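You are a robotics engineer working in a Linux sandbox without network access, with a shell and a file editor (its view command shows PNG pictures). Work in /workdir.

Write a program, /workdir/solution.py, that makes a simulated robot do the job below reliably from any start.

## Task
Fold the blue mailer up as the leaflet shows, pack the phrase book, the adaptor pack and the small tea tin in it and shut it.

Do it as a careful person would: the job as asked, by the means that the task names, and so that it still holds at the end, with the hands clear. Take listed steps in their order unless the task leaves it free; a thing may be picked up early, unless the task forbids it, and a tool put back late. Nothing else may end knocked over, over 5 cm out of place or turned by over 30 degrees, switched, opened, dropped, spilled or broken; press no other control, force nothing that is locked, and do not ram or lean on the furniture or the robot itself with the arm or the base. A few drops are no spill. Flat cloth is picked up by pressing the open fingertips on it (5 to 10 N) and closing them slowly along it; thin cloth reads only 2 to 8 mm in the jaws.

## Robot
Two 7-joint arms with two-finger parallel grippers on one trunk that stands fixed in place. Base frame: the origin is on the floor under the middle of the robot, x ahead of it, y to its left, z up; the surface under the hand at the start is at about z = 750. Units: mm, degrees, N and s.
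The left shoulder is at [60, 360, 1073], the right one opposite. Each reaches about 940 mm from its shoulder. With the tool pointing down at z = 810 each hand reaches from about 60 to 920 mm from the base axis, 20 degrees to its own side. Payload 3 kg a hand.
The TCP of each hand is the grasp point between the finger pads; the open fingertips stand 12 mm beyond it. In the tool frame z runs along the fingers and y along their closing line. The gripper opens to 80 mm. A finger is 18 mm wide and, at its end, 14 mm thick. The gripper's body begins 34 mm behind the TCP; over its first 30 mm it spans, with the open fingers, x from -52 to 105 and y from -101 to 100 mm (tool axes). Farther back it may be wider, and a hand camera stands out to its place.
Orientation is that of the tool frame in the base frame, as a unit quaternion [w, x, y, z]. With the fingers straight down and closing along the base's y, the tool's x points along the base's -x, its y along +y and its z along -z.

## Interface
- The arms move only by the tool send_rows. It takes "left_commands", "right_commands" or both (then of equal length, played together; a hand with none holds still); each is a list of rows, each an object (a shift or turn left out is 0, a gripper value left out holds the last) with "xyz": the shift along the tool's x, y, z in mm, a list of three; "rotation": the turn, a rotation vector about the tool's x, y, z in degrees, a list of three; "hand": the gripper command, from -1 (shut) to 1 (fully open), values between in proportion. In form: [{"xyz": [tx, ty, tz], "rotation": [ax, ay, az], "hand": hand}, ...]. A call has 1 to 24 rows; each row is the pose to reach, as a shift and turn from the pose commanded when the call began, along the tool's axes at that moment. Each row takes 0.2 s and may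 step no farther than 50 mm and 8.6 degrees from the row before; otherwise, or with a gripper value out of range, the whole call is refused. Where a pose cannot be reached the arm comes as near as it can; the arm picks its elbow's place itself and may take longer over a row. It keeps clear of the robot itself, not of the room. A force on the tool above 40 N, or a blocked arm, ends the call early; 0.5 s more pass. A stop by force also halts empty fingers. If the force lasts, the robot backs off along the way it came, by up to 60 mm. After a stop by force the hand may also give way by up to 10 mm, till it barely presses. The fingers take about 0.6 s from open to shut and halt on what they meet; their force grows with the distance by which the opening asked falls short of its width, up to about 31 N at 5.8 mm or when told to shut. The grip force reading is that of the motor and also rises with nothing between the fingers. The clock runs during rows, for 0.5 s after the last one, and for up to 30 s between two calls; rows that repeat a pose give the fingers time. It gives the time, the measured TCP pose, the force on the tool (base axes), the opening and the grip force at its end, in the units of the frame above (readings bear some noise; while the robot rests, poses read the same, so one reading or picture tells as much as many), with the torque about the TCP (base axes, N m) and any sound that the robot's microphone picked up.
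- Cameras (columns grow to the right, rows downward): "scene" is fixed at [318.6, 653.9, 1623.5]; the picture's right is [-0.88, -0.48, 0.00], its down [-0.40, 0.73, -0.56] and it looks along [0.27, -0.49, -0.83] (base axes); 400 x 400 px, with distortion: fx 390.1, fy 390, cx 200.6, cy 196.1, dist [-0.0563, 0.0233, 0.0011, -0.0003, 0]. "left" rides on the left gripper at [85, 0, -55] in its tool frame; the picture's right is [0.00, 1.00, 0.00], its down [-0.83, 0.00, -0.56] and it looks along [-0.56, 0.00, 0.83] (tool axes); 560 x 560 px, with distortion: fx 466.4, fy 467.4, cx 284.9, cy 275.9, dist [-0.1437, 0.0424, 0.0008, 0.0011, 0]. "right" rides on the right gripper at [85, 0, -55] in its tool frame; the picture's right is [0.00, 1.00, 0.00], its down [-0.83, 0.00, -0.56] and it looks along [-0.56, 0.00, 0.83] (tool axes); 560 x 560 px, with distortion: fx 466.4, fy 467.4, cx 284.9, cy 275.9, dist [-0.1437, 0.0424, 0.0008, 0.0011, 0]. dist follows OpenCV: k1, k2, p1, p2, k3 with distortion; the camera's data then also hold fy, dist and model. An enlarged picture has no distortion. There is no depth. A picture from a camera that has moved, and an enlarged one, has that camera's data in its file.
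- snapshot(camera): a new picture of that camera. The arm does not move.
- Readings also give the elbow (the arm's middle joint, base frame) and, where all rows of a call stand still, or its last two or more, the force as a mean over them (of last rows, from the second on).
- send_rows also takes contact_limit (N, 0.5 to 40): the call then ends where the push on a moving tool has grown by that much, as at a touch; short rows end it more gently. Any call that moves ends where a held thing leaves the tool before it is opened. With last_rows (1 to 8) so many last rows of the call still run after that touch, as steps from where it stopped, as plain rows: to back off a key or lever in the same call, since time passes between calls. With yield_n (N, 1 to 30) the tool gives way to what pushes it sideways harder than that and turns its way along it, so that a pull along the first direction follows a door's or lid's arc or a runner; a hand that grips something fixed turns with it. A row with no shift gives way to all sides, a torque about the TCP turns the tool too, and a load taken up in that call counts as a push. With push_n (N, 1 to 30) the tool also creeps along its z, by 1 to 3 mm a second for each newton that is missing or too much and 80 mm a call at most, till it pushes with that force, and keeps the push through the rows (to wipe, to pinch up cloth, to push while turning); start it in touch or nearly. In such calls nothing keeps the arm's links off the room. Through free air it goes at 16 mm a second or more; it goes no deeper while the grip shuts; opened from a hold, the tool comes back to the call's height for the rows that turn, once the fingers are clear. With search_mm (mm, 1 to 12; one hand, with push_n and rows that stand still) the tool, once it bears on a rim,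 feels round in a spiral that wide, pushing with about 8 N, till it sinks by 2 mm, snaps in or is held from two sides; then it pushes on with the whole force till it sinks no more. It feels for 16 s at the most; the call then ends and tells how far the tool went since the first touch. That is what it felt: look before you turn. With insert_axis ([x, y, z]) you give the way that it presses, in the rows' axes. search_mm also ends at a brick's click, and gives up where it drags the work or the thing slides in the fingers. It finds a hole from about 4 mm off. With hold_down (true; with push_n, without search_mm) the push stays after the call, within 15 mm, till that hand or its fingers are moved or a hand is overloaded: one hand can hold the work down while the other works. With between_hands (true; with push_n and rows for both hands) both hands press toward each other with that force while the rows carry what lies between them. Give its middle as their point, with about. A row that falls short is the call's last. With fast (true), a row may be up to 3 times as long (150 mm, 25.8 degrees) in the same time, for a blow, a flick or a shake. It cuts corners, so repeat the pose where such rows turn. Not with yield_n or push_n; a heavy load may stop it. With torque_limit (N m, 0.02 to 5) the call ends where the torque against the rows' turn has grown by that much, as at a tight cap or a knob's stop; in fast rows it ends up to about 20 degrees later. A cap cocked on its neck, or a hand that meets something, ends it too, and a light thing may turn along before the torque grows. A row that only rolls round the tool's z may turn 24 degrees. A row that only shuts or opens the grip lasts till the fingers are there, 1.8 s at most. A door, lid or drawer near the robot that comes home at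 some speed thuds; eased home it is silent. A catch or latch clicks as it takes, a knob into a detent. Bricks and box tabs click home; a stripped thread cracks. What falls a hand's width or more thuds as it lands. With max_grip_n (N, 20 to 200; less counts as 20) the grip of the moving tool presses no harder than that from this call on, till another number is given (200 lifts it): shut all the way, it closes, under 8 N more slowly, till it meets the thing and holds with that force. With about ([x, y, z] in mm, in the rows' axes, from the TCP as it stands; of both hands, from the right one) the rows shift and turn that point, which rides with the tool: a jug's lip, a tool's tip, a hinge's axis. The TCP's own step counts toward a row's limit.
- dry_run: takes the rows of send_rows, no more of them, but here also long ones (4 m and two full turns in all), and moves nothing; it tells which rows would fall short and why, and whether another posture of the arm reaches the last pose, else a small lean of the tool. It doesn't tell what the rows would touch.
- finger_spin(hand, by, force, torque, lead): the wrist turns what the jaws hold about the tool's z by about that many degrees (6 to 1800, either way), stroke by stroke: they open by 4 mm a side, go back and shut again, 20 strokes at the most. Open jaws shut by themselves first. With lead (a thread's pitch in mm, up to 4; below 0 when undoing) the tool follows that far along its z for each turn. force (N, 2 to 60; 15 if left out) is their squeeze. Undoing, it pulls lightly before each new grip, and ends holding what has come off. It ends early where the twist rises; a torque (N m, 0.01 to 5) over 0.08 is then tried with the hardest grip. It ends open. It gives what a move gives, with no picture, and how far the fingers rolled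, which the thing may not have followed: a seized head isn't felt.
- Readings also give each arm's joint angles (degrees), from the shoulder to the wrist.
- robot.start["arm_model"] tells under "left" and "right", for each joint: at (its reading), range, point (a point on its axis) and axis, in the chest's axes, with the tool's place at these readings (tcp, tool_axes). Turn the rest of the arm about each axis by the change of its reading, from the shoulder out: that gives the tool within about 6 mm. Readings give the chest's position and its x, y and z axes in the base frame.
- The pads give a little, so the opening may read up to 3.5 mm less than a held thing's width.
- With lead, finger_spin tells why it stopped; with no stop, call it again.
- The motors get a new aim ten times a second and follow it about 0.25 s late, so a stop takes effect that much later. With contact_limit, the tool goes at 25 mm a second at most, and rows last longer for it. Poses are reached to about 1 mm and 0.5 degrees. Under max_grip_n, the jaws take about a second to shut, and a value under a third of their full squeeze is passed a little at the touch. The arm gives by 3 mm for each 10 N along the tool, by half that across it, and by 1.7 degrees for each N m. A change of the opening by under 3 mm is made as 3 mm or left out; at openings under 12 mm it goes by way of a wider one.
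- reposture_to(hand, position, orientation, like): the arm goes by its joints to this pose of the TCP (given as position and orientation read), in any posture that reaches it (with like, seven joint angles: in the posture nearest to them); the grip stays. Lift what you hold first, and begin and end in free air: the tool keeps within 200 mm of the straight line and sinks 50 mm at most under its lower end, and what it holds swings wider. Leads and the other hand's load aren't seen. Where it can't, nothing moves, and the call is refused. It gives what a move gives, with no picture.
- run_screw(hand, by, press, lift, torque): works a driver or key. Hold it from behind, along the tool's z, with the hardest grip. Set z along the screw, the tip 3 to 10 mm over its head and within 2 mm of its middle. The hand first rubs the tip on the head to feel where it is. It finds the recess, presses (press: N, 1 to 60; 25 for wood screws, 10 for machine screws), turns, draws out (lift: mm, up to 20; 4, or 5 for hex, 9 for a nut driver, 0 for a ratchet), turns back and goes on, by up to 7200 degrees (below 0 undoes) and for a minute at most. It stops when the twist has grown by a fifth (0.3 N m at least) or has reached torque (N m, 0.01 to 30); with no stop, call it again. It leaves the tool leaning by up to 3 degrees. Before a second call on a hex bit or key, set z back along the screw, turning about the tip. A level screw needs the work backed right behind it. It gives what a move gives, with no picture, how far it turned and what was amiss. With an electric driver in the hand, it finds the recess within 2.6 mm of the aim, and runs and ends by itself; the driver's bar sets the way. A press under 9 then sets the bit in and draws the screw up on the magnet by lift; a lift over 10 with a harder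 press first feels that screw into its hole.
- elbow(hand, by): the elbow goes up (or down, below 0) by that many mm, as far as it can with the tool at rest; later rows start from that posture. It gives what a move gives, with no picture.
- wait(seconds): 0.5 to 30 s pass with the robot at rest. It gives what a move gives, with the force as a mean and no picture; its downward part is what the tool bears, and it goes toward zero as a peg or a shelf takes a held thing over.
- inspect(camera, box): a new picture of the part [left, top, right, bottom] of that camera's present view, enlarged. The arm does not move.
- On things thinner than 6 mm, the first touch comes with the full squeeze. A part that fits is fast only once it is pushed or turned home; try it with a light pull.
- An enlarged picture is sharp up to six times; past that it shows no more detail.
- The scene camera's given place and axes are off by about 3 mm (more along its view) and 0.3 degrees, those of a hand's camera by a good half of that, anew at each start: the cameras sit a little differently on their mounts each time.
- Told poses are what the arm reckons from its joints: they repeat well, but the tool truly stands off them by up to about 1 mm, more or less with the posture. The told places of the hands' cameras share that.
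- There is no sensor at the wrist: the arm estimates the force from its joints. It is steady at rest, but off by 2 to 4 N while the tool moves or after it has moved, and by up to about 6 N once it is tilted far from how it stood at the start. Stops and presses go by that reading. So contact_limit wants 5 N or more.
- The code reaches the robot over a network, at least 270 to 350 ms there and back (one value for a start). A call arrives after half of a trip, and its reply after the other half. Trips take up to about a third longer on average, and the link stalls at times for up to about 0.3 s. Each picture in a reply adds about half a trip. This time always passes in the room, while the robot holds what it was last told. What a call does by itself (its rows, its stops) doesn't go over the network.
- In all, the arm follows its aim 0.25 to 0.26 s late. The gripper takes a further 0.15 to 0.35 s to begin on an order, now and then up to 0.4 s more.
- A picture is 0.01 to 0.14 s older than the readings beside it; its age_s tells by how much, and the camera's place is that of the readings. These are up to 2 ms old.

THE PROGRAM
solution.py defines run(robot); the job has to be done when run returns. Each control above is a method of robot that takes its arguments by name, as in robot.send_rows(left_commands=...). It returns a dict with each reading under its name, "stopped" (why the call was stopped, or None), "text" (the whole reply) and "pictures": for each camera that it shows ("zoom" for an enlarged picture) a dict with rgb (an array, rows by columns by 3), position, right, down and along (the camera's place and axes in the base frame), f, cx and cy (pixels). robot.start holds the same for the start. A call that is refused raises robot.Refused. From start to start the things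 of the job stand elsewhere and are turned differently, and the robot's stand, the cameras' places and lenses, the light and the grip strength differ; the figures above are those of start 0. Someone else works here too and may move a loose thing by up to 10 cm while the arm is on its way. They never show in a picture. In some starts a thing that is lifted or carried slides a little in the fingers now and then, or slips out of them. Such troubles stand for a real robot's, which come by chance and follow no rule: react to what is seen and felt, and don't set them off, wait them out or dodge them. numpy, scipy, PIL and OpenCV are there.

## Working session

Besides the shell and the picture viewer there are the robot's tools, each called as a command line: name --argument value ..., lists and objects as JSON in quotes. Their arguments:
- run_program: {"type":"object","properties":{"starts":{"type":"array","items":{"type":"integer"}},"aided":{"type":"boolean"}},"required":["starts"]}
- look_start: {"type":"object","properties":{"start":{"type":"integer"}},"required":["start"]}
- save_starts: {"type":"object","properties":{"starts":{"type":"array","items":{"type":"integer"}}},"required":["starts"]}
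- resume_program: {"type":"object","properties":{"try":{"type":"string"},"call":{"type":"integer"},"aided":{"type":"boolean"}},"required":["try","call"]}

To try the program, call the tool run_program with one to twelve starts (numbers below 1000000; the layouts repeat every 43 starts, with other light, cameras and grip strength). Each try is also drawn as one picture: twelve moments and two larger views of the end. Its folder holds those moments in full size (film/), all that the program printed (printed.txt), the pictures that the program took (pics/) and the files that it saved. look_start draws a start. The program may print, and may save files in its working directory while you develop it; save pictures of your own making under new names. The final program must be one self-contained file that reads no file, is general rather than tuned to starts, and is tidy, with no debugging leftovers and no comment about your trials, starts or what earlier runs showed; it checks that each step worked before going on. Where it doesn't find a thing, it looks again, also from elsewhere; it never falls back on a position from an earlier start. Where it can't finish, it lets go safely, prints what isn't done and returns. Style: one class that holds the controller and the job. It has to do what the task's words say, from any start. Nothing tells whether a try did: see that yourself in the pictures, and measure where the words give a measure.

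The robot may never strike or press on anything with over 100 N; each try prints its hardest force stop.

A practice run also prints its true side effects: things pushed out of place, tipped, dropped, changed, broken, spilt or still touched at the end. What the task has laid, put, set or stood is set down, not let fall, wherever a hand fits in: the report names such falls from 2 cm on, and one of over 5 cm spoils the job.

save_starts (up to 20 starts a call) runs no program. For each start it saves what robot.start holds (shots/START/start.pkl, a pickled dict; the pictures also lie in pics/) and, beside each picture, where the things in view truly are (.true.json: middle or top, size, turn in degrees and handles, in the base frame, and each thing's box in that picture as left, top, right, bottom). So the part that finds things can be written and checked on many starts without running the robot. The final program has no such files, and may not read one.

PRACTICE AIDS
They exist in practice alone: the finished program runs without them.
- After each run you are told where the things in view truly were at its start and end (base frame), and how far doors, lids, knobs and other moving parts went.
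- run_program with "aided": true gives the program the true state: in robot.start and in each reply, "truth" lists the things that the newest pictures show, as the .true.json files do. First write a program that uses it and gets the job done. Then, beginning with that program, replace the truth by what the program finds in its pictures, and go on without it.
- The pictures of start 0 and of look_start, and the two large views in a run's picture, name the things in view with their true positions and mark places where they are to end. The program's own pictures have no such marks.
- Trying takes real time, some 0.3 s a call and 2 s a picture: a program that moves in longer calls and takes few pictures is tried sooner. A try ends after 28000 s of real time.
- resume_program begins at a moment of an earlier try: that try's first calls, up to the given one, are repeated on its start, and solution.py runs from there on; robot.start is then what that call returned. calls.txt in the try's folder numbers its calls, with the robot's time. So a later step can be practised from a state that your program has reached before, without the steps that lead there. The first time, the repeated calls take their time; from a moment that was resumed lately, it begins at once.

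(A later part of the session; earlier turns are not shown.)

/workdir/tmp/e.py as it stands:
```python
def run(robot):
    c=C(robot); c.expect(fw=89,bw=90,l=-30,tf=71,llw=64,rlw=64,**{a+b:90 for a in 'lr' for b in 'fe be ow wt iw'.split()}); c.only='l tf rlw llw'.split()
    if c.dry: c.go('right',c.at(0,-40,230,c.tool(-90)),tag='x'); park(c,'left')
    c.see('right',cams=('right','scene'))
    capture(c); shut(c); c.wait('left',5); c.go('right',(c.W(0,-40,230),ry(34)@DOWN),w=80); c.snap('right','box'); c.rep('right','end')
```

```bash
cd /workdir; cat tmp/lib.py
```

```text
import numpy as np, pickle
from scipy.spatial.transform import Rotation as Rot
from PIL import Image

def quat(q): return Rot.from_quat([q[1],q[2],q[3],q[0]]).as_matrix()
DOWN=np.diag([-1.,1,-1])
def rz(a): return Rot.from_euler('z',a,degrees=True).as_matrix()
def ry(a): return Rot.from_euler('y',a,degrees=True).as_matrix()
def rx(a): return Rot.from_euler('x',a,degrees=True).as_matrix()
def rv(R): return Rot.from_matrix(R).as_rotvec(degrees=True)
def vr(v): return Rot.from_rotvec(v,degrees=True).as_matrix()
A=lambda *a: np.array(a,float)
sin=lambda a: np.sin(np.radians(a))
cos=lambda a: np.cos(np.radians(a))
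class Count:
    def __init__(s,r): s.r=r; s.n=0; s.start=r.start; s.Refused=r.Refused
    def __getattr__(s,k):
        def f(**kw): s.n+=1; return getattr(s.r,k)(**kw)
        return f
class C:
    def __init__(s,robot):
        s.r=Count(robot); s.last=robot.start; s.T={}
        s.P={}; s.sync('left'); s.sync('right'); s.n=0; s.only=None; s.log=[]; s.Q={}; s.dry=False; s.skip=()
        s.truth(robot.start)
    def sync(s,h):
        s.P[h]=(np.array(s.last[h+'_position']),quat(s.last[h+'_orientation']),s.last[h+'_width'])
    def truth(s,r=None):
        for t in (r or s.last).get('truth') or []: s.T[t['name'].replace('blue mailer ','')]=t
        if 'blue mailer' in s.T:
            m=s.T['blue mailer']; s.o=A(m['centre'][0],m['centre'][1],750); s.M=rz(m['yaw'])
    def path(s,h,way,step=40,rstep=8):
        p0,R0,w0=s.P[h]; out=[]
        sg=1 if h=='left' else -1
        def az(p,R):
            v=np.cross(R[:,2],A(0,0,-1)); n=np.linalg.norm(v)
            x=vr(v/max(n,1e-9)*np.degrees(np.arctan2(n,-R[2,2])))@R[:,0]
            cut=np.degrees(np.arctan2(p[1]-sg*360,p[0]-60))-sg*45
            return (np.degrees(np.arctan2(x[1],x[0]))-cut)%360+cut
        a0,a1=az(p0,R0),az(*way[0][:2])
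        if abs(a1-a0)>150:
            way=[(p0+(np.array(way[0][0])-p0)*f,rz(a0+(a1-a0)*f-180)@DOWN) for f in (1/3,2/3)]+list(way)
        for q in way:
            p,R=np.array(q[0],float),q[1]; w=q[2] if len(q)>2 and q[2] is not None else None; v=rv(R0.T@R)
            n=int(max(1,np.ceil(np.linalg.norm(p-p0)/step),np.ceil(np.linalg.norm(v)/rstep)))
            low=lambda f:min((p0+(p-p0)*f+R0@vr(v*f)@A(x,k*((w0 if w is None else w0+(w-w0)*f)/2+14.5),12))[2] for x in (-7,7) for k in (-1,1))-750
            fs=[0]
            while fs[-1]<1-1e-9:
                f=fs[-1]; g=min(1,f+1/n); z=low(f)
                while low(g)<12 and z-low(g)>max(3,.6*(z-3)) and g-f>1e-3: g=f+(g-f)*.7
                fs.append(g)
            out+=[(p0+(p-p0)*f,R0@vr(v*f),None if w is None else w0+(w-w0)*f) for f in fs[1:]]
            p0,R0,w0=p,R,w0 if w is None else w
        return out
    def go(s,h,*way,w=None,step=40,rstep=8,tag='',soft=False,**kw):
        poses=s.path(h,way,step,rstep)
        while poses:
            ch,poses=poses[:24],poses[24:]
            pa,Ra,wa=s.P[h]; rows=[]
            for q,Q,v in ch:
                r=dict(xyz=list(Ra.T@(q-pa)),rotation=list(rv(Ra.T@Q)))
                v=w if w is not None else v
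                if v is not None: r['hand']=float(np.clip(v/40-1,-1,1)); wa=v
                rows.append(r)
            s.last=s.r.send_rows(**{h+'_commands':rows},**kw)
            s.P[h]=(ch[-1][0],ch[-1][1],wa)
            if s.last['stopped'] and 'held thing left' in s.last['stopped'] and not soft:
                print('LEFT',s.last['stopped'][:30]); s.sync(h); poses=ch[int(s.last['stopped'].split('row ')[1].split()[0])-1:]+poses; continue
            if s.last['stopped']:
                print('STOP',s.last['stopped'][:100]); s.sync(h)
                if not soft: s.rep(h,'stop'); raise SystemExit
                break
            if 'short by' in s.last['text'] or 'out of reach' in s.last['text']: s.sync(h); s.rep(h,'SHORT'); s.post(); raise SystemExit
        if tag or s.last['stopped'] or any(k in s.last['text'] for k in ('short','click','sound','heard')): s.rep(h,tag)
        return s.last
    def grip(s,h,w,tag='',n=1,**kw):
        return s.go(h,*[s.P[h][:2]]*n,w=w,tag=tag,**kw)
    def rep(s,h,tag=''):
        L=s.last; f=lambda v:','.join('%.1f'%x for x in v); g=lambda v:','.join('%.0f'%x for x in v)
        o='right' if h=='left' else 'left'
        p=np.array(L[h+'_position']); R=quat(L[h+'_orientation'])
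        e=p-s.P[h][0]
        T={t['name'].replace('blue mailer ',''):t for t in L.get('truth') or []}
        m=T.get('blue mailer'); oF=s.M.T@np.array(L[o+'_wrist_force'])
        s.Q=getattr(s,'Q',{}); s.Q.update({''.join(w[0] for w in k.split()):t['now'] for k,t in T.items() if 'now' in t})
        if m:
            Mm=rz(m['yaw']); om=A(m['centre'][0],m['centre'][1],750)
            s.log.append((tag,dict(s.Q),[(Mm.T@(np.array(L[k+'_position'])-om),Mm.T@quat(L[k+'_orientation']),L[k+'_width']) for k in ('left','right')])); pickle.dump(s.log,open('log.pkl','wb'))
        print(f"+{s.r.n} {tag} {h[0]}",'e',g(s.M.T@e),'r',g(s.M.T@rv(R@s.P[h][1].T)),'F',g(s.M.T@np.array(L[h+'_wrist_force'])),'w%.1f g%.0f'%(L[h+'_width'],L[h+'_grasp_force']),*(('oF',g(oF)) if np.linalg.norm(oF)>3 else ()),*[l[:150] for l in L['text'].split('\n') if 'sound' in l or 'short' in l or 'heard' in l or 'click' in l],
          '|',*((g(s.M.T@(np.array(m['centre'])-s.o)),'%.0f'%m['yaw'],m['tilt']) if m else ()),' '.join(f"{''.join(w[0] for w in k.split())}={t['now']:.0f}" for k,t in sorted(T.items()) if abs(t.get('now',0))>1.5 and (s.only is None or ''.join(w[0] for w in k.split()) in s.only)))
    def press(s,h,n,rows=3,hold=True):
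        s.last=s.r.send_rows(**{h+'_commands':[{}]*rows},push_n=n,hold_down=hold); s.sync(h); s.rep(h,'press')
    def wait(s,h,t=.5,tag='wait'):
        s.last=s.r.wait(seconds=t); s.rep(h,tag)
    def keep(s,name,pic):
        Image.fromarray(pic['rgb']).save(name+'.png'); pickle.dump(pic,open(name+'.pkl','wb'))
    def snap(s,cam,name=None):
        r=s.r.snapshot(camera=cam); s.truth(r); s.last={**s.last,'truth':r['truth']}
        if name and not s.dry: s.keep(name,r['pictures'][cam])
        return r
    def over(s,h,name=None,y=40):
        R=s.tool(-90)@ry(-34).T
        R=ry(34)@DOWN
        s.go(h,(s.W(0,y,340)+A(20,0,0),R),w=80)
        r=s.snap(h,name); print('joints seen',sum('now' in t for t in r['truth']))
    def pt(s,h,pt):
        L=s.last; s.truth(); m=s.T['blue mailer']
        return np.round(rz(m['yaw']).T@(np.array(L[h+'_position'])+quat(L[h+'_orientation'])@A(*pt)-A(m['centre'][0],m['centre'][1],750)),1)
    def W(s,x,y,z): return s.o+s.M@A(x,y,z)
    def tool(s,cam,lean=0,side=0):
        """orientation in mailer frame: cam = azimuth of camera side; lean>0 leans toward the camera"""
        return s.M@rz(cam)@ry(lean)@rx(side)@np.diag([1.,-1,-1])
    def at(s,x,y,z,R,pt=(0,0,12),w=None):
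        return (s.W(x,y,z)-R@A(*pt),R,w)
    def ang(s,n):
        for t in s.last.get('truth') or []:
            if t['name']=='blue mailer '+n: return t['now']
    def drag(s,h,X,Y,yaw,N=7,cam=90,y=20,lean=15):
        s.truth(); T=lambda: s.tool(cam,lean); z=2.5+8*sin(lean)
        s.go(h,s.at(0,y,60,T()),s.at(0,y,16,T()),w=80); s.go(h,s.at(0,y,z-N/2.1,T()),step=4,tag='dragpress')
        o0=s.o.copy(); y0=np.degrees(np.arctan2(s.M[1,0],s.M[0,0])); way=[]
        n=int(max(np.linalg.norm(A(X,Y,750)-o0)/10,abs(yaw-y0)/4))+1
        for f in np.linspace(0,1,n+1)[1:]:
            s.o=o0+(A(X,Y,750)-o0)*f; s.M=rz(y0+(yaw-y0)*f); way.append(s.at(0,y,z-N/2.1,T()))
        s.go(h,*way,tag='drag'); s.go(h,s.at(0,y,30,T()),tag='dragged'); s.truth()
    def free(s,h,d=(0,0,40)):
        p,R,w=s.P[h]; s.go(h,(p+s.M@A(*d),R)); s.sync(h)
    def hold(s,h,x,y,R,N=20,top=80,w=30,only=False):
        pt=min([(5,k*(w/2+14.5),8) for k in (1,-1)],key=lambda p:(R@A(*p))[2]); H=lambda z:s.at(x,y,z+6.9 if z>0 or not s.dry else 7,R,pt)
        s.go(h,H(top),H(12),w=w); f0=s.last[h+'_wrist_force'][2]
        if only: return
        s.go(h,H(3),H(-1),H(-3),H(-5),step=6)
        d=s.last[h+'_position'][2]-s.P[h][0][2]; k=np.clip((s.last[h+'_wrist_force'][2]-f0)/max(d,.1),1.8,3.5)
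        s.go(h,H(-5+d-N/k),step=3,tag='hold')
    def see(s,h,tag='see',cams=('scene',)):
        for cam in cams: s.last={**s.last,'truth':s.r.snapshot(camera=cam)['truth']}; s.rep(h,tag)
    def post(s):
        if not s.dry: print(*[','.join('%.0f'%v for v in s.last[k]) for k in ('left_elbow','left_joint angles','right_elbow','right_joint angles')])
    def up(s,h):
        s.last=s.r.elbow(hand=h,by=300); s.post()
    def expect(s,skip=None,**q):
        if s.dry: s.Q.update(q)
        if skip is not None: s.skip=skip.split()
    def go2(s,wl,wr,tag='',step=40,**kw):
        """both hands, waypoints in pairs"""
        P={'left':[],'right':[]}; keep=dict(s.P)
        for a,b in zip(wl,wr):
            seg={h:s.path(h,[q],step) for h,q in (('left',a),('right',b))}; n=max(map(len,seg.values()))
            for h in P:
                P[h]+=seg[h]+[seg[h][-1]]*(n-len(seg[h])); e=seg[h][-1]; s.P[h]=(e[0],e[1],s.P[h][2] if e[2] is None else e[2])
        s.P=keep
        for i in range(0,len(P['left']),24):
            cmd={}
            for h in P:
                pa,Ra,wa=s.P[h]; rows=[]
                for q,Q,v in P[h][i:i+24]:
                    r=dict(xyz=list(Ra.T@(q-pa)),rotation=list(rv(Ra.T@Q)))
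                    if v is not None: r['hand']=float(np.clip(v/40-1,-1,1)); wa=v
                    rows.append(r)
                cmd[h+'_commands']=rows; s.P[h]=(q,Q,wa)
            s.last=s.r.send_rows(**cmd,**kw)
            if s.last['stopped'] or 'short by' in s.last['text']:
                print('STOP',s.last['stopped']); s.sync('left'); s.sync('right'); s.rep('left','stop'); raise SystemExit
        if tag: s.rep('left',tag)
```

```bash
cd /workdir; cat tmp/st.py
```

```text
def front(c):
    h='right'; g='left'; X=-10
    Rl=c.tool(180,0,1.5); F=(0,46.5,12)
    c.hold(g,X-15,12,c.tool(90,22,10),only=True); c.go(h,c.at(X-15,-122,80,Rl,F),c.at(X-15,-122,15,Rl,F),w=64)
    c.hold(g,X-15,12,c.tool(90,22,10),top=12); c.truth(); c.snap('scene')
    c.go(h,c.at(X-15,-120,.6,Rl,F),step=4); d=6
    c.go(h,c.at(X-15,-113.5+d,.6,Rl,F),step=3,tag='push')
    arc=lambda a,r=57-d: c.at(X-15,-56.5-r*cos(a),.6+r*sin(a)+min(a/10,1)*1.5,Rl,F)
    c.go(h,*[arc(b) for b in np.linspace(0,60,16)[1:]],tag='a60'); c.wait(h,1)
    p,R,w=c.P[h]; c.go(h,(p+c.M@A(0,-10,10),R),(p+c.M@A(0,-40,20),R),tag='off'); c.truth(); c.expect(fw=28,skip='fw')
    R=c.tool(-90,22,0); u=R[:,2]
    def push(a):
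        r=57 if a<68 else 43
        p,_,_=c.at(45,-56.5-r*cos(a)-1.5*sin(a),1.45+r*sin(a)-1.5*cos(a),R,(-8.5,0,np.interp(a,(68,135),(9,11))))
        return (p+u*(min(12,(p+R@A(9,0,12))[2]-753) if a<68 else 0),R)
    c.go(h,(push(22)[0]+c.M@A(0,-15,25),R),(push(22)[0]+c.M@A(0,-10,0),R),w=0)
    for a0,a1 in ((22,45),(50,90),(95,137)): c.go(h,*[push(b) for b in np.linspace(a0,a1,7)],tag='p%d'%a1)
    c.wait(h,4)
    c.go(h,*[push(b) for b in np.linspace(130,70,5)],c.at(45,-120,100,R),tag='rel'); c.expect(fw=81,skip='')
    c.go(g,c.at(X,12,80,c.tool(90,22,10)),c.at(0,200,200,c.tool(180)))
D=lambda a:A(cos(a),sin(a))
def back1(c):
    h='left'; g='right'; c.truth()
    Rl=c.tool(180,0,-1.5); F=(0,-14.5,12)
    c.go(h,c.at(0,288,80,Rl,F),c.at(0,288,15,Rl,F),w=0)
    c.hold(g,0,-5,c.tool(-90,10,10),top=110,N=22); c.truth()
    c.go(h,c.at(0,286,.6,Rl,F),step=4); d=5
    c.go(h,c.at(0,278-d,.6,Rl,F),step=3,tag='push')
    def arc(l):
        b=min(l*.5,4); t=min(l*.37,9)
        v=59*D(b)+109.5*D(b+l)+53*D(b+l+t); v*=1-d/np.linalg.norm(v)
        return c.at(0,56.5+v[0],.6+v[1],Rl,F)
    c.go(h,*[arc(b) for b in np.linspace(0,42,20)[1:]],tag='l42'); c.wait(h,1)
    c.go(h,*[arc(b) for b in (36,30,24,18)],c.at(0,310,70,Rl,F),tag='off'); c.see(h); c.expect(l=19)
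def back2(c):
    h='left'; c.truth(); l=c.Q['l']; B=A(56.5,1.45); c.expect(skip='tf')
    def grip(P,t,r=40,w=None):
        v=P+r*D(t); return c.at(0,v[0],v[1],c.tool(180,0,90-t),(0,0,0),w)
    P=B+59*D(0)+109.5*D(l); E=P+53*D(l+1); e=45
    c.go(h,grip(E,e,45),w=36); c.go(h,grip(E+4*D(e+90),e,-14),step=15,tag='fork')
    c.grip(h,0,'pinch',max_grip_n=200)
    taut=lambda a,t: grip(B+168*D(a),t)
    c.go(h,taut(14,45),taut(30,30),taut(45,32),step=12,tag='r45'); c.expect(bw=70,l=22,tf=-35)
    c.go(h,taut(55,38),taut(65,45),taut(75,52),taut(87,58),step=15,tag='r87'); c.wait(h,2); c.expect(bw=37,l=20,tf=-10)
    c.go(h,taut(75,52),taut(65,48),taut(55,45),step=20,tag='ret'); c.grip(h,24,'open')
    p,R,w=c.P[h]; c.go(h,(p-50*R[:,2],R),tag='out'); c.see(h)
def back3(c):
    h='left'; g='right'; c.truth(); B=A(56.5,1.45); R=c.tool(90,35); F=(-8.5,0,11); c.expect(skip='tf l llw rlw')
    at=lambda v:c.at(0,v[0],v[1],R,F)
    wall=lambda b:at(B+59*D(b)+1.45*D(b-90)-10*D(max(b,55)))
    c.go(h,at((300,150)),at((270,35)),w=0)
    c.hold(g,0,-5,c.tool(-90,10,10),top=12,only=True); c.hold(g,0,-33,c.tool(-90,10,10),top=12,N=24); c.truth()
    b0=c.Q['bw']; c.go(h,at((125,26)),wall(b0-2),step=15,tag='under')
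    for a0,a1 in ((b0,70),(75,100),(105,120),(124,138)): c.expect(bw=a1,l=98-a1); c.go(h,*[wall(b) for b in np.linspace(a0,a1,6)],tag='b%d'%a1)
    c.wait(h,4); c.expect(bw=78,l=-15)
    c.go(h,*[wall(b) for b in (125,110,95,80)],at((110,45)),at((200,45)),step=20,tag='ret'); c.see(h)
def clamp(c,g,x,b=80,lean=None):
    """pinch the front wall at x, stand it at b, bear down"""
    c.truth(); f=c.Q['fw']; s=np.sign(x); c.expect(skip='fw')
    def P(a,r=48,dz=0): return c.at(x,-56.5-r*cos(a),1.45+r*sin(a)+dz,c.M@rx(90-a)@c.M.T@c.tool(90-90*s,lean or (25 if s>0 else 28)),(0,0,0))
    c.go(g,P(f,130),w=30); c.up(g); c.go(g,P(f),step=20); c.grip(g,0,'clamp',max_grip_n=200)
    c.cl=lambda dz=0:P(b,48,dz); c.go(g,c.cl(),step=3); c.expect(fw=b)
def turn(c,g,X,Y,yaw):
    o0=c.o.copy(); y0=np.degrees(np.arctan2(c.M[1,0],c.M[0,0])); way=[]
    for f in (1-np.cos(np.linspace(0,np.pi,25)[1:]))/2:
        c.o=o0+(A(X,Y,750)-o0)*f; c.M=rz(y0+(yaw-y0)*f); way.append(c.cl(-.5))
    if c.dry: c.T.clear(); sk=c.skip; c.skip=list(c.Q)+'floor tf l bw fw'.split()+[a+b for a in 'lr' for b in 'fe be ow wt iw lw'.split()]
    c.go(g,*way,tag='turn')
    if c.dry: c.skip=sk
    c.go(g,c.cl(-4),step=2,tag='bear')
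    if not c.dry: c.last=c.r.elbow(hand=g,by=250); print(c.last['left_elbow'],c.last['right_elbow'])
def ear(c,h,s,k,top=141):
    c.truth(); nm='lr'[s>0]+'fb'[k>0]+'e'; b=c.Q['bw' if k>0 else 'fw']; c.expect(skip='fw')
    ur=A(0,k*cos(b),sin(b)); n=A(0,-k*sin(b),cos(b)); X=A(s,0,0)
    def P(e,d=(0,0,0)):
        R=c.tool(-90+s*np.interp(e,(0,100),(90,0)),np.interp(e,(0,40,100),(28,22,12)),s*np.interp(e,(0,40,90),(4,0,-13))) if k>0 else c.tool(-90,0,-s*13)
        ue=X*cos(e)+n*sin(e); ne=n*cos(e)-X*sin(e); v=(c.M.T@R).T@ne
        w=np.interp(e,(0,70),(60,22)) if k>0 else 0
        p=A(s*90,k*56.5,1.45)+28*ur+(np.interp(e,(0,60),(42,38)) if k>0 else 38)*ue-ne*(1.45+np.abs(v)@A(8,7.25 if k>0 else 14.5,4))+A(*d)
        return c.at(*p,R,(0,-s*(w/2+7.25) if k>0 else 0,8),w)
    e0=-14
    if k>0: c.go(h,P(e0,(s*70,-30,90)),P(e0,(s*45,0,20)),tag='near')
    else: c.go(h,P(e0,(0,0,90)))
    c.go(h,P(e0),step=20,tag='by'); c.expect(skip='fw '+nm)
    c.go(h,*[P(e) for e in np.linspace(e0,top,17)[1:]],tag=nm); c.wait(h,6,''); c.expect(**{nm:86})
    c.go(h,*[P(e) for e in np.linspace(top,70,6)[1:]],P(70,(0,-10,50)),P(70,(s*20,-20,90)),tag='rel'); c.expect(skip='fw')
def side1(c,h,s):
    c.truth(); R=c.tool(-90,0,-s*1.5); F=(0,s*14.5,12); n='lr'[s>0]; c.expect(skip='fw '+n+'iw')
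    c.go(h,c.at(s*225,0,70,R,F),c.at(s*225,0,15,R,F),w=0); c.go(h,c.at(s*223,0,.6,R,F),step=4); d=4
    c.go(h,c.at(s*(215-d),0,.6,R,F),step=3,tag='push')
    def arc(p):
        b=min(p*.4,8); v=59*D(b)+7*D(b+p/2)+56*D(b+p); v*=1-d/np.linalg.norm(v)
        return c.at(s*(93+v[0]),0,.6+v[1],R,F)
    c.go(h,*[arc(p) for p in np.linspace(0,30,9)[1:]],tag='p30'); c.go(h,*[arc(p) for p in np.linspace(30,70,9)[1:]],tag='p70'); c.wait(h,1,'')
    c.go(h,arc(55),arc(40),arc(25),c.at(s*240,0,45,R,F),tag='off'); c.expect(**{n+'wt':10,n+'iw':10})
def side2(c,h,s):
    c.truth(); n='lr'[s>0]; q=lambda k:c.Q.get(n+k,0); c.expect(skip='fw '+' '.join(n+k for k in ('ow','wt','iw')))
    def I(v,t,w): return c.at(s*v[0],-5,v[1],c.tool(-90,0,-s*t),(0,s*(w/2+14.5),12),w)
    def O(v,t,w): return c.at(s*v[0],-5,v[1],c.tool(-90,0,-s*t),(0,-s*w/2,12),w)
    def P(b,p,t,w,r=44):
        K=A(93,1.45)+59*D(b)+7*D(b+p/2); v=K+56*D(b+p)+1.45*D(b+p-90)-(56-r)*D(max(b+p,90-t)); v[1]=max(v[1],3+(29+w)*sin(t))
        return I(v,t,w)
    b0,p0=q('ow'),q('wt')+q('iw'); a=P(b0,p0,15,0)
    c.go(h,(a[0]+c.M@A(s*14,0,15),a[1],0),(a[0]+c.M@A(s*14,0,0),a[1],0),a,step=10,tag='under')
    c.go(h,*[P(b,np.interp(b,(b0,40),(p0,45)),15,0) for b in np.linspace(b0,50,8)[1:]],tag='o50')
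    c.go(h,*[P(b,45,15,w) for b,w in zip(np.linspace(50,90,7)[1:],(0,10,20,30,40,50))],tag='o90')
    c.go(h,*[P(90,p,15,w,36) for p,w in ((50,56),(56,62),(64,62),(72,62),(80,62),(85,62))],tag='p85')
    c.go(h,*[O((x,z),15,w) for x,z,w in ((122,49,57),(117,48,52),(112,48,47),(107,48,42),(102,48,38),(99,48,34))],tag='in')
    c.go(h,O((96,42),15,32),step=3,tag='over')
    c.go(h,O((95,30),10,30),O((95,21),5,26),step=5,tag='down')
    R=c.tool(-90); V=lambda z:c.at(s*89.7,-5,z,R)
    c.go(h,O((95,21),0,18),V(21),step=5,tag='close'); c.grip(h,0,'pinch',n=3,max_grip_n=200); c.grip(h,0,max_grip_n=20)
    c.go(h,V(9),step=1.5,tag='click'); c.go(h,V(20),step=3); c.grip(h,24,max_grip_n=200); c.go(h,V(72)); c.grip(h,0)
    c.go(h,V(62),V(53),step=2,tag='seat'); c.go(h,V(100),tag='done'); c.expect(skip='fw',**{n+'ow':90,n+'wt':90,n+'iw':90})
def park(c,h):
    p,R,w=c.P[h]; sg=1 if h=='left' else -1
    c.go(h,(A(p[0],p[1],max(p[2],900)),R),(A(400,c.o[1]+sg*360,930),DOWN))
def unclamp(c,g):
    c.go(g,c.cl(0),step=3); c.grip(g,26,'unclamp'); p,R,w=c.P[g]; c.go(g,(p-70*R[:,2],R)); c.expect(skip='')
def backhold(c,g,s,N=6):
    c.truth(); b=c.Q['bw']; c.expect(skip='lr'[s>0]+'be')
    P=lambda a,t,d=(0,0,0),w=None: c.at(*(A(s*128,56.5+30*cos(a),1.45+30*sin(a))+d),c.M@rx(-t)@c.M.T@c.tool(90-90*s,25),(0,0,0),w)
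    t=min(90-b,15)
    c.go(g,P(b,0,(s*60,-60,110),50),P(b,0,(s*45,-12,20)),tag='near'); c.go(g,P(b,0,(0,-12,0)),P(b,t,w=20),step=20,tag='fork'); c.grip(g,0,'pinch',max_grip_n=200)
    c.cl=lambda dz=0:P(90,0,(0,0,dz)); c.expect(bw=90); c.go(g,P((b+90)/2,t/2,(0,0,-1)),c.cl(-2),step=3,tag='up'); c.go(g,c.cl(-N),step=2,tag='bear')
def squeeze(c,top=148):
    c.truth(); F=(-8.5,0,11); c.expect(skip='tf l llw rlw')
    def P(k,b,d=(0,0)):
        v=A(56.5,1.45)+46*D(b)+1.45*D(b-90)+d; return c.at(0,k*v[0],v[1],c.tool(90*k,35),F,0)
    c.go('right',P(-1,70,(30,70)),P(-1,70,(15,0))); c.go('left',P(1,60,(30,0)),step=20)
    two=lambda bs,tag:(c.expect(fw=bs[-1],bw=bs[-1],l=min(0,97-bs[-1])),c.go2([P(1,b) for b in bs],[P(-1,b) for b in bs],tag))
    two([68,75,82,90,98,106,114,120],'s120'); two([125,130,134,138],'s138'); two(np.linspace(138,top,5)[1:],'s%d'%top); c.wait('left',8)
    c.expect(bw=83,fw=85,l=-14)
    bs=(135,120,105,95,85,70); c.go2([P(1,b) for b in bs],[P(-1,b) for b in bs],'rel')
def frame(c,p,z,x,pt=(0,0,0),w=None):
    return c.at(*p,c.M@np.column_stack([x,np.cross(z,x),z]),pt,w)
V=lambda a:A(0,cos(a),sin(a))
HINGE=A(0,56.5,60.4)
def wing(c,h,s,top=112):
    c.truth(); a=90+c.Q['l']; nm='lr'[s>0]+'lw'; c.expect(skip='fw '+nm); u=V(a); X=A(s,0,0); L=25
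    def P(e,back=0,w=None):
        ue=X*cos(e)+V(a+90)*sin(e); z=-(u*cos(L)+ue*sin(L))
        return frame(c,HINGE+82*X+80*u+34*ue-back*z,z,ue*cos(L)-u*sin(L),w=w)
    c.go(h,P(0,70),w=40); c.go(h,P(0),step=20,tag='fork'); c.grip(h,0,'pinch',max_grip_n=200)
    for e0,e1 in ((0,60),(60,90),(90,top)): c.go(h,*[P(e) for e in np.linspace(e0,e1,9)[1:]],tag='w%d'%e1)
    c.wait(h,5,''); c.go(h,*[P(e) for e in np.linspace(top,70,7)[1:]],tag='ret'); c.grip(h,20); c.go(h,P(70,70),tag='out'); c.expect(skip='fw',**{nm:68})
def tuck(c,h,x=-35):
    c.truth(); a0=90+c.Q['l']; t0=c.Q['tf']; c.expect(skip='fw tf l')
    def P(a,t,back=0): return frame(c,HINGE+A(x,0,0)+109.5*V(a)+(48+back)*V(a+t),-V(a+t),A(np.sign(x),0,0))
    c.go(h,P(a0,t0+20,60),w=50); c.go(h,P(a0,t0+8,20),P(a0,t0),step=20,tag='fork'); c.grip(h,0,'pinch',max_grip_n=200)
    way=np.array([(a0,t0),(60,50),(40,95),(22,123)])
    for p,q in zip(way,way[1:]): c.expect(l=q[0]-90,tf=q[1]); c.go(h,*[P(*v) for v in np.linspace(p,q,9)[1:]],tag='t%d'%q[1])
    c.wait(h,5,''); c.expect(l=-15,tf=72); c.go(h,*[P(*v) for v in np.linspace(way[-1],(75,72),12)[1:]],tag='ret'); c.wait(h,2,''); c.grip(h,20); c.go(h,P(75,72,50),tag='out')
def pack(c,name,x,z,tilt,h='right'):
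    t=c.T[name]; wd=t['size'][0]; p=A(*t['centre'][:2],t['foot_top_z'][0]+16); az=(t['yaw']+90-150)%180+150; R=rz(az)@np.diag([1.,-1,-1])
    c.go(h,(p+A(0,0,120),R),(p+A(0,0,25),R),w=wd+20); c.go(h,(p,R),step=6); c.grip(h,0,'grip',max_grip_n=20)
    R2=c.tool(-90,0,tilt); P=lambda dz:c.at(x,-4,z+dz+wd/2*abs(sin(tilt)),R2,(0,0,16))
    c.go(h,(p+A(0,0,30),R),(p+A(0,0,90),R),c.at(200,-20,95,c.tool(-90),(0,0,16)),c.at(x,-10,85,c.tool(-90),(0,0,16)),P(55),tag='over')
    c.go(h,P(12),step=10); c.go(h,P(.5),step=3,tag='set'); c.grip(h,wd+8,'open'); p,R,w=P(0); c.go(h,(p-R[:,2]*75,R),step=15,tag='out'); c.go(h,c.at(200,-20,110,c.tool(-90)))
def wedge(c,apex,a,m,n,half,lam,r,w,clear):
    b=m*cos(half)+n*sin(half); k=n*cos(half)-m*sin(half); z=b*sin(lam)-a*cos(lam)
    return frame(c,apex+m*r-n*(1.45+clear)+k*w/2,z,-(a*sin(lam)+b*cos(lam)),(0,0,12),w)
def side(c,s,a,r,w,clear=0,dz=0): return wedge(c,HINGE+A(s*82,0,dz)+68*V(a),V(a),A(-s,0,0),V(a+90),17,72,r,w,clear)
def capture(c,end=134):
    c.truth(); a0=90+c.Q['l']; c.expect(skip='llw rlw')
    for h,s in (('left',-1),('right',1)):
        p,R,w=side(c,s,a0,-45,40,6); c.go(h,(p+c.M@A(s*40,-20,110),c.tool(90-90*s,30),40),(p+c.M@A(s*20,0,50),R),(p,R),tag='side'); c.post()
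    two=lambda L,tag,**k:c.go2([side(c,-1,*v) for v in L],[side(c,1,*v) for v in L],tag,**k)
    two([(a0,r,40,6) for r in np.linspace(-40,28,12)],'in')
    two([(a0,28,w,k) for w,k in ((36,4),(32,2),(28,1),(24,0),(20,0),(20,0))],'fold')
    c.go2(*[[side(c,s,a0,28,20)[:2]+(0,)]*3 for s in (-1,1)],'pinch',max_grip_n=200)
    if c.dry:
        for h in c.P: c.grip(h,20)
    for p,q in ((a0,95),(95,115),(115,end)):
        c.expect(skip='llw rlw l tf'); c.go2(*[[side(c,s,a,28,20,0,-2)[:2] for a in np.linspace(p,q,7)[1:]] for s in (-1,1)],'a%d'%q)
    c.expect(l=end-90,skip='llw rlw'); c.post()
def leave(c,h,s,a):
    c.go(h,*[side(c,s,a,28,w,k) for w,k in ((24,1),(28,2),(30,3))],side(c,s,a,10,32,4),side(c,s,a,-40,32,6),step=10,tag='leave')
    p,R,w=c.P[h]; c.go(h,(p+c.M@A(s*20,0,50),R),(p+c.M@A(s*50,0,130),c.tool(90-90*s,30)))
def shut(c,a0=134,x=0):
    h='right'; leave(c,h,1,a0); c.expect(rlw=88,skip='llw tf')
    P=lambda a,r,w,k=0,half=25,d=(0,0,0):wedge(c,HINGE+A(x,0,0)+109.5*V(a)+d,A(1,0,0),-V(a),V(a+90),half,90+15,r,w,k)
    def P(a,r,w,k=0,half=25,d=(0,0,0)):
        p,R,w=wedge(c,HINGE+A(x,0,0)+109.5*V(a)+d,A(1,0,0),-V(a),V(a+90),half,75,r,w,k); return p,R,w
    c.go(h,P(a0,-30,45,5,d=(20,-10,50)),P(a0,-30,45,5),tag='front'); c.post()
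    c.go(h,*[P(a0,r,45,k) for r,k in zip(np.linspace(-25,28,8),(5,5,5,5,4,3,2,1))],tag='in')
    c.go(h,*[P(a0,28,w) for w in (41,37,33,29,25,25)],tag='fold')
    leave(c,'left',-1,a0); c.expect(skip='llw rlw tf l')
    for p,q in ((a0,150),(150,163)): c.go(h,*[P(a,28,25) for a in np.linspace(p,q,6)[1:]],tag='a%d'%q)
    c.post(); c.go(h,*[P(163,28,w,0,f) for w,f in zip(np.linspace(25,42,8)[1:],np.linspace(25,65,8)[1:])],tag='free')
    c.go(h,*[P(a,28,42,0,65+(a-163)*.8) for a in (166,169,172,175,178)],tag='a178')
    for a in (181,184,187): c.go(h,P(a,28,42,0,78),tag='a%d'%a)
    p,R,w=c.P[h]; c.go(h,(p+A(0,0,60),R),tag='up')
```

```bash
cd /workdir; cat tmp/dry.py; cat tmp/geo.py; cat tmp/kin.py; cat tmp/caps.py; cat tmp/vis.py; cat tmp/sh.py; cat tmp/mk.sh
```

```text
"""offline check of tmp/e.py: clearances (hand-hand, table, panels as set in c.Q by c.expect) and reach"""
import sys,pickle,io,contextlib; sys.path.insert(0,'/workdir/tmp')
import numpy as np, geo, kin, caps
from scipy.spatial.transform import Rotation as Rot
kw={a.split('=')[0]:eval(a.split('=',1)[1]) for a in sys.argv[1:]}
X,Y,YAW=kw.get('at',(440,190,0))
G={}; exec(open('/workdir/solution.py').read(),G)
st=pickle.load(open('/workdir/shots/18/start.pkl','rb'))
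def seg(a,b,c,d):
    t=np.linspace(0,1,12)[:,None]; return np.linalg.norm((a+(b-a)*t)[:,None]-(c+(d-c)*t)[None],axis=2).min()
class Fake:
    Refused=Exception
    def __init__(s):
        s.arm={h:kin.Arm(st,h) for h in ('left','right')}; s.q={h:s.arm[h].q0.copy() for h in s.arm}
        s.P={h:[np.array(st[h+'_position']),G['quat'](st[h+'_orientation']),80.] for h in s.arm}; s.start=s.rd(); s.W={}; s.c=None; s.t=0; s.ims=[]
    def rd(s):
        L={'stopped':None,'text':'','pictures':{},'truth':[] if hasattr(s,'start') else [dict(name='blue mailer',centre=[X,Y,751],yaw=YAW,tilt=0)]}
        for h,(p,R,w) in s.P.items():
            x,y,z,q=Rot.from_matrix(R).as_quat(); L.update({h+'_position':list(p),h+'_orientation':[q,x,y,z],h+'_width':w,h+'_wrist_force':[0,0,0],h+'_grasp_force':0})
        return L
    def note(s,k,v,j):
        if k not in s.W or v<s.W[k][0]: s.W[k]=(v,j)
    def send_rows(s,left_commands=None,right_commands=None,**k):
        rows={h:r for h,r in (('left',left_commands),('right',right_commands)) if r}; P0={h:list(s.P[h]) for h in rows}; c=s.c
        n=len(next(iter(rows.values()))); s.t+=.85+.2*n
        for j in range(n):
            for h,r in rows.items():
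                p,R,w=P0[h]; r=r[j]; s.P[h]=[p+R@np.array(r.get('xyz',(0,0,0.))),R@G['vr'](r.get('rotation',(0,0,0.))),(r['hand']+1)*40 if 'hand' in r else s.P[h][2]]
                s.q[h],e=s.arm[h].ik(*s.P[h][:2],s.q[h],it=25); lim=s.arm[h].lim; m=np.degrees(np.minimum(s.q[h]-lim[:,0],lim[:,1]-s.q[h]))
                if e>2: s.note(h[0]+'REACH',-e,j)
                if m.min()<4: s.note(h[0]+'J%d'%(m.argmin()+1),m.min(),j)
            d,a_,b_=caps.gap(s.q['left'],s.q['right'])
            if d<40: s.note('ARM '+a_+'/'+b_,d,j)
            H=[(c.M.T@(p-c.o),c.M.T@R,w) for p,R,w in s.P.values()]
            for k_,d in geo.clear(c.Q,H,16).items():
                if k_[2][:2]!='o.' and d>kw.get('lim',6): continue
                if k_[1][:3]=='tip' and k_[2][:2]!='o.' and not kw.get('tips'): continue
                if k_[2] in c.skip or ('lr'[k_[0]] not in [h[0] for h in rows] and k_[2][:2]!='o.' and not kw.get('both',1)): continue
                s.note('lr'[k_[0]]+'.'+k_[1]+'/'+k_[2],d,j)
        s.H=H
        return s.rd()
    def wait(s,seconds): s.t+=seconds+.35; return s.rd()
    def elbow(s,hand,by):
        a=s.arm[hand]; q=s.q[hand]
        for _ in range(60):
            t,Q,P,Z=a.fk(q); n=np.linalg.svd(np.r_[np.cross(Z,t-P).T/300,Z.T])[2][-1]; g=(a.fk(q+.01*n)[2][3,2]-P[3,2])/.01
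            q2,e=a.ik(*s.P[hand][:2],q+n*np.clip(g/600,-.08,.08),it=5)
            if e<1: q=q2
        s.q[hand]=q; return s.rd()
    def snapshot(s,camera): return s.rd()
F=Fake(); C=G['C']; init=C.__init__
def ini(s,r): init(s,r); F.c=s; s.dry=True
def rep(s,h,tag=''):
    if F.W: sys.stderr.write(tag+': '+' '.join(f'{k}:{v:.0f}@{j}' for k,(v,j) in sorted(F.W.items()))+'\n')
    F.W={}
    if tag in kw.get('draw',()): F.ims.append(geo.draw(s.Q,F.H,**kw.get('view',{})))
C.__init__=ini; C.rep=rep
with contextlib.redirect_stdout(io.StringIO()): G['run'](F)
rep(F.c,'','end'); print('time %.0f'%F.t)
if F.ims: geo.cv2.imwrite('/workdir/tmp/o.png',np.hstack(F.ims))
import numpy as np, cv2
from scipy.spatial.transform import Rotation as Rot
T=2.9
def mir(P): return [(-x,y) for x,y in P][::-1]
def sym(P): return P+mir(P)
PAN={'floor':(None,None,None,sym([(93,-56.5),(93,56.5)])),
 'fw':('floor',(0,-56.5),(-1,0),sym([(90,-113.5),(90,-56.5)])),
 'bw':('floor',(0,56.5),(1,0),sym([(90,56.5),(90,115.5)])),
 'l':('bw',(0,115.5),(1,0),sym([(83,115.5),(83,225)])),
 'tf':('l',(0,225),(1,0),sym([(77.5,225),(77.5,258),(75,268),(68,275),(58,278)]))}
for s,n in ((1,'r'),(-1,'l')):
    m=lambda P:[(s*x,y) for x,y in P]
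    ax=(0,-s)
    ear=[(90,59),(138.5,59),(142.5,63),(142.5,97),(118,110),(90,110)]
    PAN[n+'fe']=('fw',(s*90,0),ax,m([(x,-y) for x,y in ear]))
    PAN[n+'be']=('bw',(s*90,0),ax,m(ear))
    PAN[n+'ow']=('floor',(s*93,0),ax,m([(93,-56.5),(152,-56.5),(152,56.5),(93,56.5)]))
    PAN[n+'wt']=(n+'ow',(s*152,0),ax,m([(152,-55),(159,-55),(159,55),(152,55)]))
    PAN[n+'iw']=(n+'wt',(s*159,0),ax,m([(159,-53.5),(215,-50.5),(215,50.5),(159,53.5)]))
    PAN[n+'lw']=('l',(s*82,0),ax,m([(82,119),(100,125),(110,134),(131.5,164),(131.5,201),(82,219)]))
def frames(q):
    F={'floor':(np.eye(3),np.zeros(3))}
    for n,(par,hp,ax,_) in PAN.items():
        if par is None: continue
        r=Rot.from_rotvec(np.radians(q.get(n,0))*np.array([*ax,0.])).as_matrix(); h=np.array([*hp,T/2])
        R,t=F[par]; F[n]=(R@r,R@(h-r@h)+t)
    return F
def polys(q):
    F=frames(q)
    return {n:np.c_[np.array(PAN[n][3],float),np.full(len(PAN[n][3]),T/2)]@F[n][0].T+F[n][1] for n in PAN}
SAMP={}
for n,v in PAN.items():
    P=np.array(v[3],np.float32); g=np.stack(np.meshgrid(np.arange(P[:,0].min(),P[:,0].max(),4),np.arange(P[:,1].min(),P[:,1].max(),4)),-1).reshape(-1,2)
    g=g[[cv2.pointPolygonTest(P,(float(x),float(y)),False)>0 for x,y in g]]
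    e=np.concatenate([np.linspace(a,b,int(np.linalg.norm(a-b)/1.5)+2) for a,b in zip(P,np.roll(P,1,0))])
    g=np.r_[g,e]; SAMP[n]=np.c_[g,np.full(len(g),T/2)]
def boxes(w):
    B={'body':((-19,-101,-110),(19,101,-34)),'block':((-52,-17,-80),(-19,17,-45)),'cam':((70,-17,-80),(108,17,-48)),'wrist':((-42,-42,-260),(42,42,-110))}
    for s,n in ((1,'+'),(-1,'-')):
        for nm,t,z0,z1 in (('tip',14.5,-6,12),('mid',20,-14,-6),('up',25,-34,-14)):
            a,b=sorted((s*w/2,s*(w/2+t))); B[nm+n]=((-9,a,z0),(9,b,z1))
    return {k:(np.array(a,float),np.array(b,float)) for k,(a,b) in B.items()}
def sd(P,a,b):
    d=np.maximum(a-P,P-b); return np.linalg.norm(np.maximum(d,0),axis=1)+np.minimum(d.max(1),0)
def corners(a,b): return np.array([[(a,b)[i>>k&1][k] for k in range(3)] for i in range(8)])
def surf(a,b,n=7):
    g=np.stack(np.meshgrid(*[np.linspace(a[k],b[k],max(2,int((b[k]-a[k])/n))) for k in range(3)]),-1).reshape(-1,3)
    return g[((g==a)|(g==b)).any(1)]
def clear(q,hands,lim=12):
    """hands: list of (p,R,w) in the mailer frame; returns {(hand,part,other):distance} under lim"""
    F=frames(q); out={}
    for i,(p,R,w) in enumerate(hands):
        B=boxes(w)
        for n in PAN:
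            P=(SAMP[n]@F[n][0].T+F[n][1]-p)@R
            for k,(a,b) in B.items():
                d=sd(P,a,b).min()-T/2
                if d<lim: out[i,k,n]=d
        for k,(a,b) in B.items():
            d=(corners(a,b)@R.T+p)[:,2].min()
            if d<lim: out[i,k,'table']=d
        if i==0 and len(hands)>1:
            p2,R2,w2=hands[1]
            for k2,(a2,b2) in boxes(w2).items():
                P=(surf(a2,b2)@R2.T+p2-p)@R
                for k,(a,b) in B.items():
                    d=sd(P,a,b).min()
                    if d<lim: out[i,k,'o.'+k2]=d
    return out
def worst(states,lim=10):
    W={}
    for j,(q,hands) in enumerate(states):
        for k,d in clear(q,hands,lim).items():
            if k not in W or d<W[k][0]: W[k]=(d,j)
    return ' '.join(f'{k[0]}{k[1]}/{k[2]}:{d:.0f}@{j}' for k,(d,j) in sorted(W.items()))
def draw(q,hands,az=-60,el=25,S=400,sc=.9,c=(0,20,80)):
    a,e=np.radians([az,el]); v=np.array([np.cos(a)*np.cos(e),np.sin(a)*np.cos(e),np.sin(e)]); r=np.cross([0,0,1],v); r/=np.linalg.norm(r); u=np.cross(v,r)
    faces=[(P,(200,120,60) if n[-1] not in 'e' else (90,170,200)) for n,P in polys(q).items()]
    for i,(p,R,w) in enumerate(hands):
        for k,(a_,b_) in boxes(w).items():
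            C=corners(a_,b_)@R.T+p
            for f in ((0,1,3,2),(4,5,7,6),(0,1,5,4),(2,3,7,6),(0,2,6,4),(1,3,7,5)): faces.append((C[list(f)],((120,200,120),(130,130,230))[i]))
    im=np.full((S,S,3),255,np.uint8); zb=np.full((S,S),-1e9); Y,X=np.mgrid[:S,:S]
    for P,col in faces:
        P=P-np.array(c); uv=np.c_[P@r*sc+S/2,S/2-P@u*sc]; d=P@v
        n=np.cross(P[1]-P[0],P[2]-P[0]); n/=np.linalg.norm(n)+1e-9
        m=np.zeros((S,S),np.uint8); pts=[np.round(uv*8).astype(np.int32)]; cv2.fillPoly(m,pts,1,shift=3); cv2.polylines(m,pts,True,2,1,shift=3)
        k=np.linalg.lstsq(np.c_[uv,np.ones(len(uv))],d,rcond=None)[0]; z=np.clip(k[0]*X+k[1]*Y+k[2],d.min(),d.max())+(m==2)*.7
        ok=(m>0)&(z>zb); zb[ok]=z[ok]; im[ok]=np.array(col)*(.6+.4*abs(n@np.array([.3,-.4,.86]))); im[ok&(m==2)]=0
    return im
import numpy as np, pickle
from scipy.spatial.transform import Rotation as Rot
def rot(ax,a):
    K=np.array([[0,-ax[2],ax[1]],[ax[2],0,-ax[0]],[-ax[1],ax[0],0]]); return np.eye(3)+np.sin(a)*K+(1-np.cos(a))*K@K
class Arm:
    def __init__(s,start,h):
        m=start['arm_model'][h]; s.q0=np.radians(m['at']); s.lim=np.radians(m['range'])
        C=np.array(start['chest axes']).T; o=np.array(start['chest position'])
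        s.pt=np.array(m['point'])@C.T+o; s.ax=np.array(m['axis'])@C.T; s.ax/=np.linalg.norm(s.ax,axis=1)[:,None]
        s.tcp=C@np.array(m['tcp'])+o; s.R=C@np.array(m['tool_axes']).T
    def fk(s,q):
        R=np.eye(3); t=np.zeros(3); P=[];Z=[]
        for i in range(7):
            p=R@s.pt[i]+t; z=R@s.ax[i]; P.append(p); Z.append(z)
            r=rot(z,q[i]-s.q0[i]); R=r@R; t=r@(t-p)+p
        return R@s.tcp+t,R@s.R,np.array(P),np.array(Z)
    def ik(s,p,R,q,it=60,rest=None):
        q=q.copy()
        for _ in range(it):
            t,Q,P,Z=s.fk(q); e=np.r_[(p-t)/300,Rot.from_matrix(R@Q.T).as_rotvec()]
            J=np.r_[np.cross(Z,t-P).T/300,Z.T]; Ji=J.T@np.linalg.inv(J@J.T+1e-3*np.eye(6))
            mid=s.lim.mean(1); half=(s.lim[:,1]-s.lim[:,0])/2; u=(q-mid)/half
            d=Ji@e+(np.eye(7)-Ji@J)@(-.1*u**7)
            d*=min(1,.3/max(abs(d).max(),1e-9)); q=np.clip(q+d,s.lim[:,0],s.lim[:,1])
            if np.linalg.norm(e)<1e-3: break
        return q,np.linalg.norm(e)*300
import sys,pickle; sys.path.insert(0,'/workdir/tmp')
import numpy as np, kin
from scipy.spatial.transform import Rotation as Rot
st=pickle.load(open('/workdir/shots/18/start.pkl','rb')); ARM={h:kin.Arm(st,h) for h in ('left','right')}
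def caps(h,q,sg):
    p,R,P,Z=ARM[h].fk(q); W=P[5]; f=W-P[3]; z5=Z[4]*np.sign(Z[4]@f); b=Z[5]*sg; z=R[:,2]; x=R[:,0]; y=R[:,1]
    J=p+z*((W-p)@z)
    return {'elbow':(P[3]-Z[3]*60,P[3]+Z[3]*60,55),'fore':(W-z5*300,W-z5*170,58),'blade':(W-z5*170+b*50,W+b*85,38),'boss':(W+b*60,W+b*85,48),'l6':(W,J,48),'j7':(J-z*15,p-z*110,45),
      'body':(p-z*70-y*70,p-z*70+y*70,32),'cam':(p-z*60,p-z*62+x*90,20),'fing':(p-z*40,p,20)}
def seg(a,b,c,d):
    t=np.linspace(0,1,15)[:,None]; return np.linalg.norm((a+(b-a)*t)[:,None]-(c+(d-c)*t)[None],axis=2).min()
def gap(ql,qr,sl=-1,sr=1):
    A=caps('left',ql,sl); B=caps('right',qr,sr)
    return min((seg(*a[:2],*b[:2])-a[2]-b[2],k,j) for k,a in A.items() for j,b in B.items())
if __name__=='__main__':
    D=pickle.load(open('/workdir/runs/066_start18/probe.pkl','rb'))
    for sl,sr in ((1,1),(1,-1),(-1,1),(-1,-1)):
        g=[(gap(np.radians(o['left_joint angles']),np.radians(o['right_joint angles']),sl,sr),'meet' in o['text']) for o in D]
        print(sl,sr,'meet:',['%.0f %s/%s'%a for a,m in g if m],'free:',['%.0f %s/%s'%a for a,m in sorted(g) if not m][:7])
        print('   060',gap(np.radians([31,11,-8,157,70,14,-132]),np.radians([44,20,2,130,10,11,6]),sl,sr))
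import numpy as np, cv2, pickle, json
from PIL import Image
def project(pic,P):
    P=np.asarray(P,float); d=P-np.asarray(pic['position'])
    z=d@np.asarray(pic['along']); x=d@np.asarray(pic['right'])/z; y=d@np.asarray(pic['down'])/z
    k=pic.get('dist')
    if k is not None:
        r2=x*x+y*y; f=1+k[0]*r2+k[1]*r2*r2+k[4]*r2**3
        x,y=x*f+2*k[2]*x*y+k[3]*(r2+2*x*x), y*f+k[2]*(r2+2*y*y)+2*k[3]*x*y
    return np.stack([pic['f']*x+pic['cx'],pic.get('fy',pic['f'])*y+pic['cy']],-1)
def ortho(pic,c,yaw,xr,yr,s,z=753):
    a=np.radians(yaw); ex=np.array([np.cos(a),np.sin(a),0]); ey=np.array([-np.sin(a),np.cos(a),0])
    X,Y=np.meshgrid(np.arange(xr[0],xr[1],1/s),np.arange(yr[1],yr[0],-1/s))
    P=np.array([c[0],c[1],z])+X[...,None]*ex+Y[...,None]*ey
    uv=project(pic,P).astype(np.float32)
    return cv2.remap(pic['rgb'],uv[...,0],uv[...,1],cv2.INTER_CUBIC), (uv[...,0]>=0)&(uv[...,1]>=0)&(uv[...,0]<pic['rgb'].shape[1]-1)&(uv[...,1]<pic['rgb'].shape[0]-1)
import sys,glob,pickle; sys.path.insert(0,'/workdir/tmp')
from geo import *
run=glob.glob(f'/workdir/runs/{int(sys.argv[1]):03d}_*')[0]; L=pickle.load(open(run+'/log.pkl','rb'))
args=[a for a in sys.argv[2:] if '=' not in a]; kw={a.split('=')[0]:eval(a.split('=',1)[1]) for a in sys.argv[2:] if '=' in a}
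ims=[]
for j,(tag,q,H) in enumerate(L):
    if not args: print(j,tag,worst([(q,H)],kw.get('lim',4)).replace('@0',''))
    elif tag in args or str(j) in args:
        print(j,tag,worst([(q,H)],6).replace('@0','')); im=draw(q,H,**kw); cv2.putText(im,tag,(5,15),0,.5,0); ims.append(im)
if ims: cv2.imwrite('/workdir/tmp/o.png',np.hstack(ims))
cd /workdir; cat tmp/lib.py tmp/st.py tmp/e.py > solution.py
```

View /workdir/runs/068_start18/box.png

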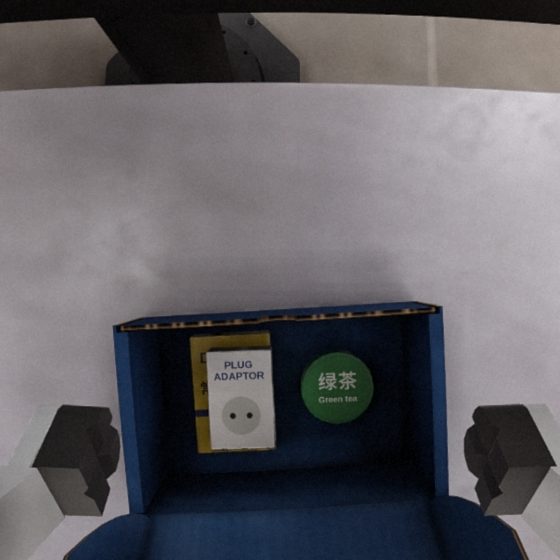

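```bash
cd /workdir; sed -i 's/V(a+90),17,72,r,w,clear)/V(a+90),17,66,r,w,clear)/' tmp/st.py; sh tmp/mk.sh; python tmp/dry.py "at=(475,192,-86)" 2>&1 | tail -30
```

```text
x: ARM boss/j7:-37@10 ARM cam/j7:-51@11 l.cam/o.body:0@8 l.cam/o.wrist:-15@10 l.wrist/o.wrist:11@9
see: ARM body/body:-15@6 ARM boss/j7:-50@2 ARM boss/l6:-18@5 ARM cam/j7:-59@1 l.body/o.block:-11@4 l.body/o.body:-5@7 l.body/o.up+:15@6 l.body/o.wrist:-10@5 l.cam/o.body:-14@4 l.cam/o.wrist:-10@0 l.mid-/o.block:11@3 l.tip-/o.block:11@3 l.up-/o.block:11@3 l.up-/o.body:15@6 l.wrist/o.wrist:-10@3
side: ARM elbow/l6:35@20
fold: l.body/l:6@3 l.mid+/l:4@3 r.body/l:6@3 r.mid-/l:4@4
pinch: l.body/l:6@0 l.mid+/l:-4@0 l.mid-/l:-1@0 l.up+/l:-3@0 l.up-/l:-1@0 r.body/l:6@0 r.mid+/l:-1@0 r.mid-/l:-4@0 r.up+/l:-1@0 r.up-/l:-2@0
a95: l.body/l:6@0 l.mid+/l:4@0 r.body/l:6@0 r.mid+/l:-1@0 r.mid-/l:-4@0 r.up+/l:-1@0 r.up-/l:-2@0
a134: lJ7:2@5
leave: l.body/l:5@0 l.mid+/l:3@0 l.up+/l:5@0 r.body/l:6@0 r.mid-/l:5@0
front: l.body/l:5@0 l.mid+/l:3@0 l.up+/l:5@0
in: ARM fing/fing:37@7 l.body/l:5@0 l.mid+/l:3@0 l.up+/l:5@0
fold: ARM fing/fing:35@5 l.body/l:5@0 l.mid+/l:3@0 l.up+/l:5@0
leave: ARM fing/fing:35@0 l.body/l:6@0 l.mid+/l:5@0 lJ7:0@10
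a150: lJ7:4@0
a163: r.mid-/fw:5@4
free: r.mid-/fw:5@0 rJ7:0@6 rREACH:-933@1
time 93
```

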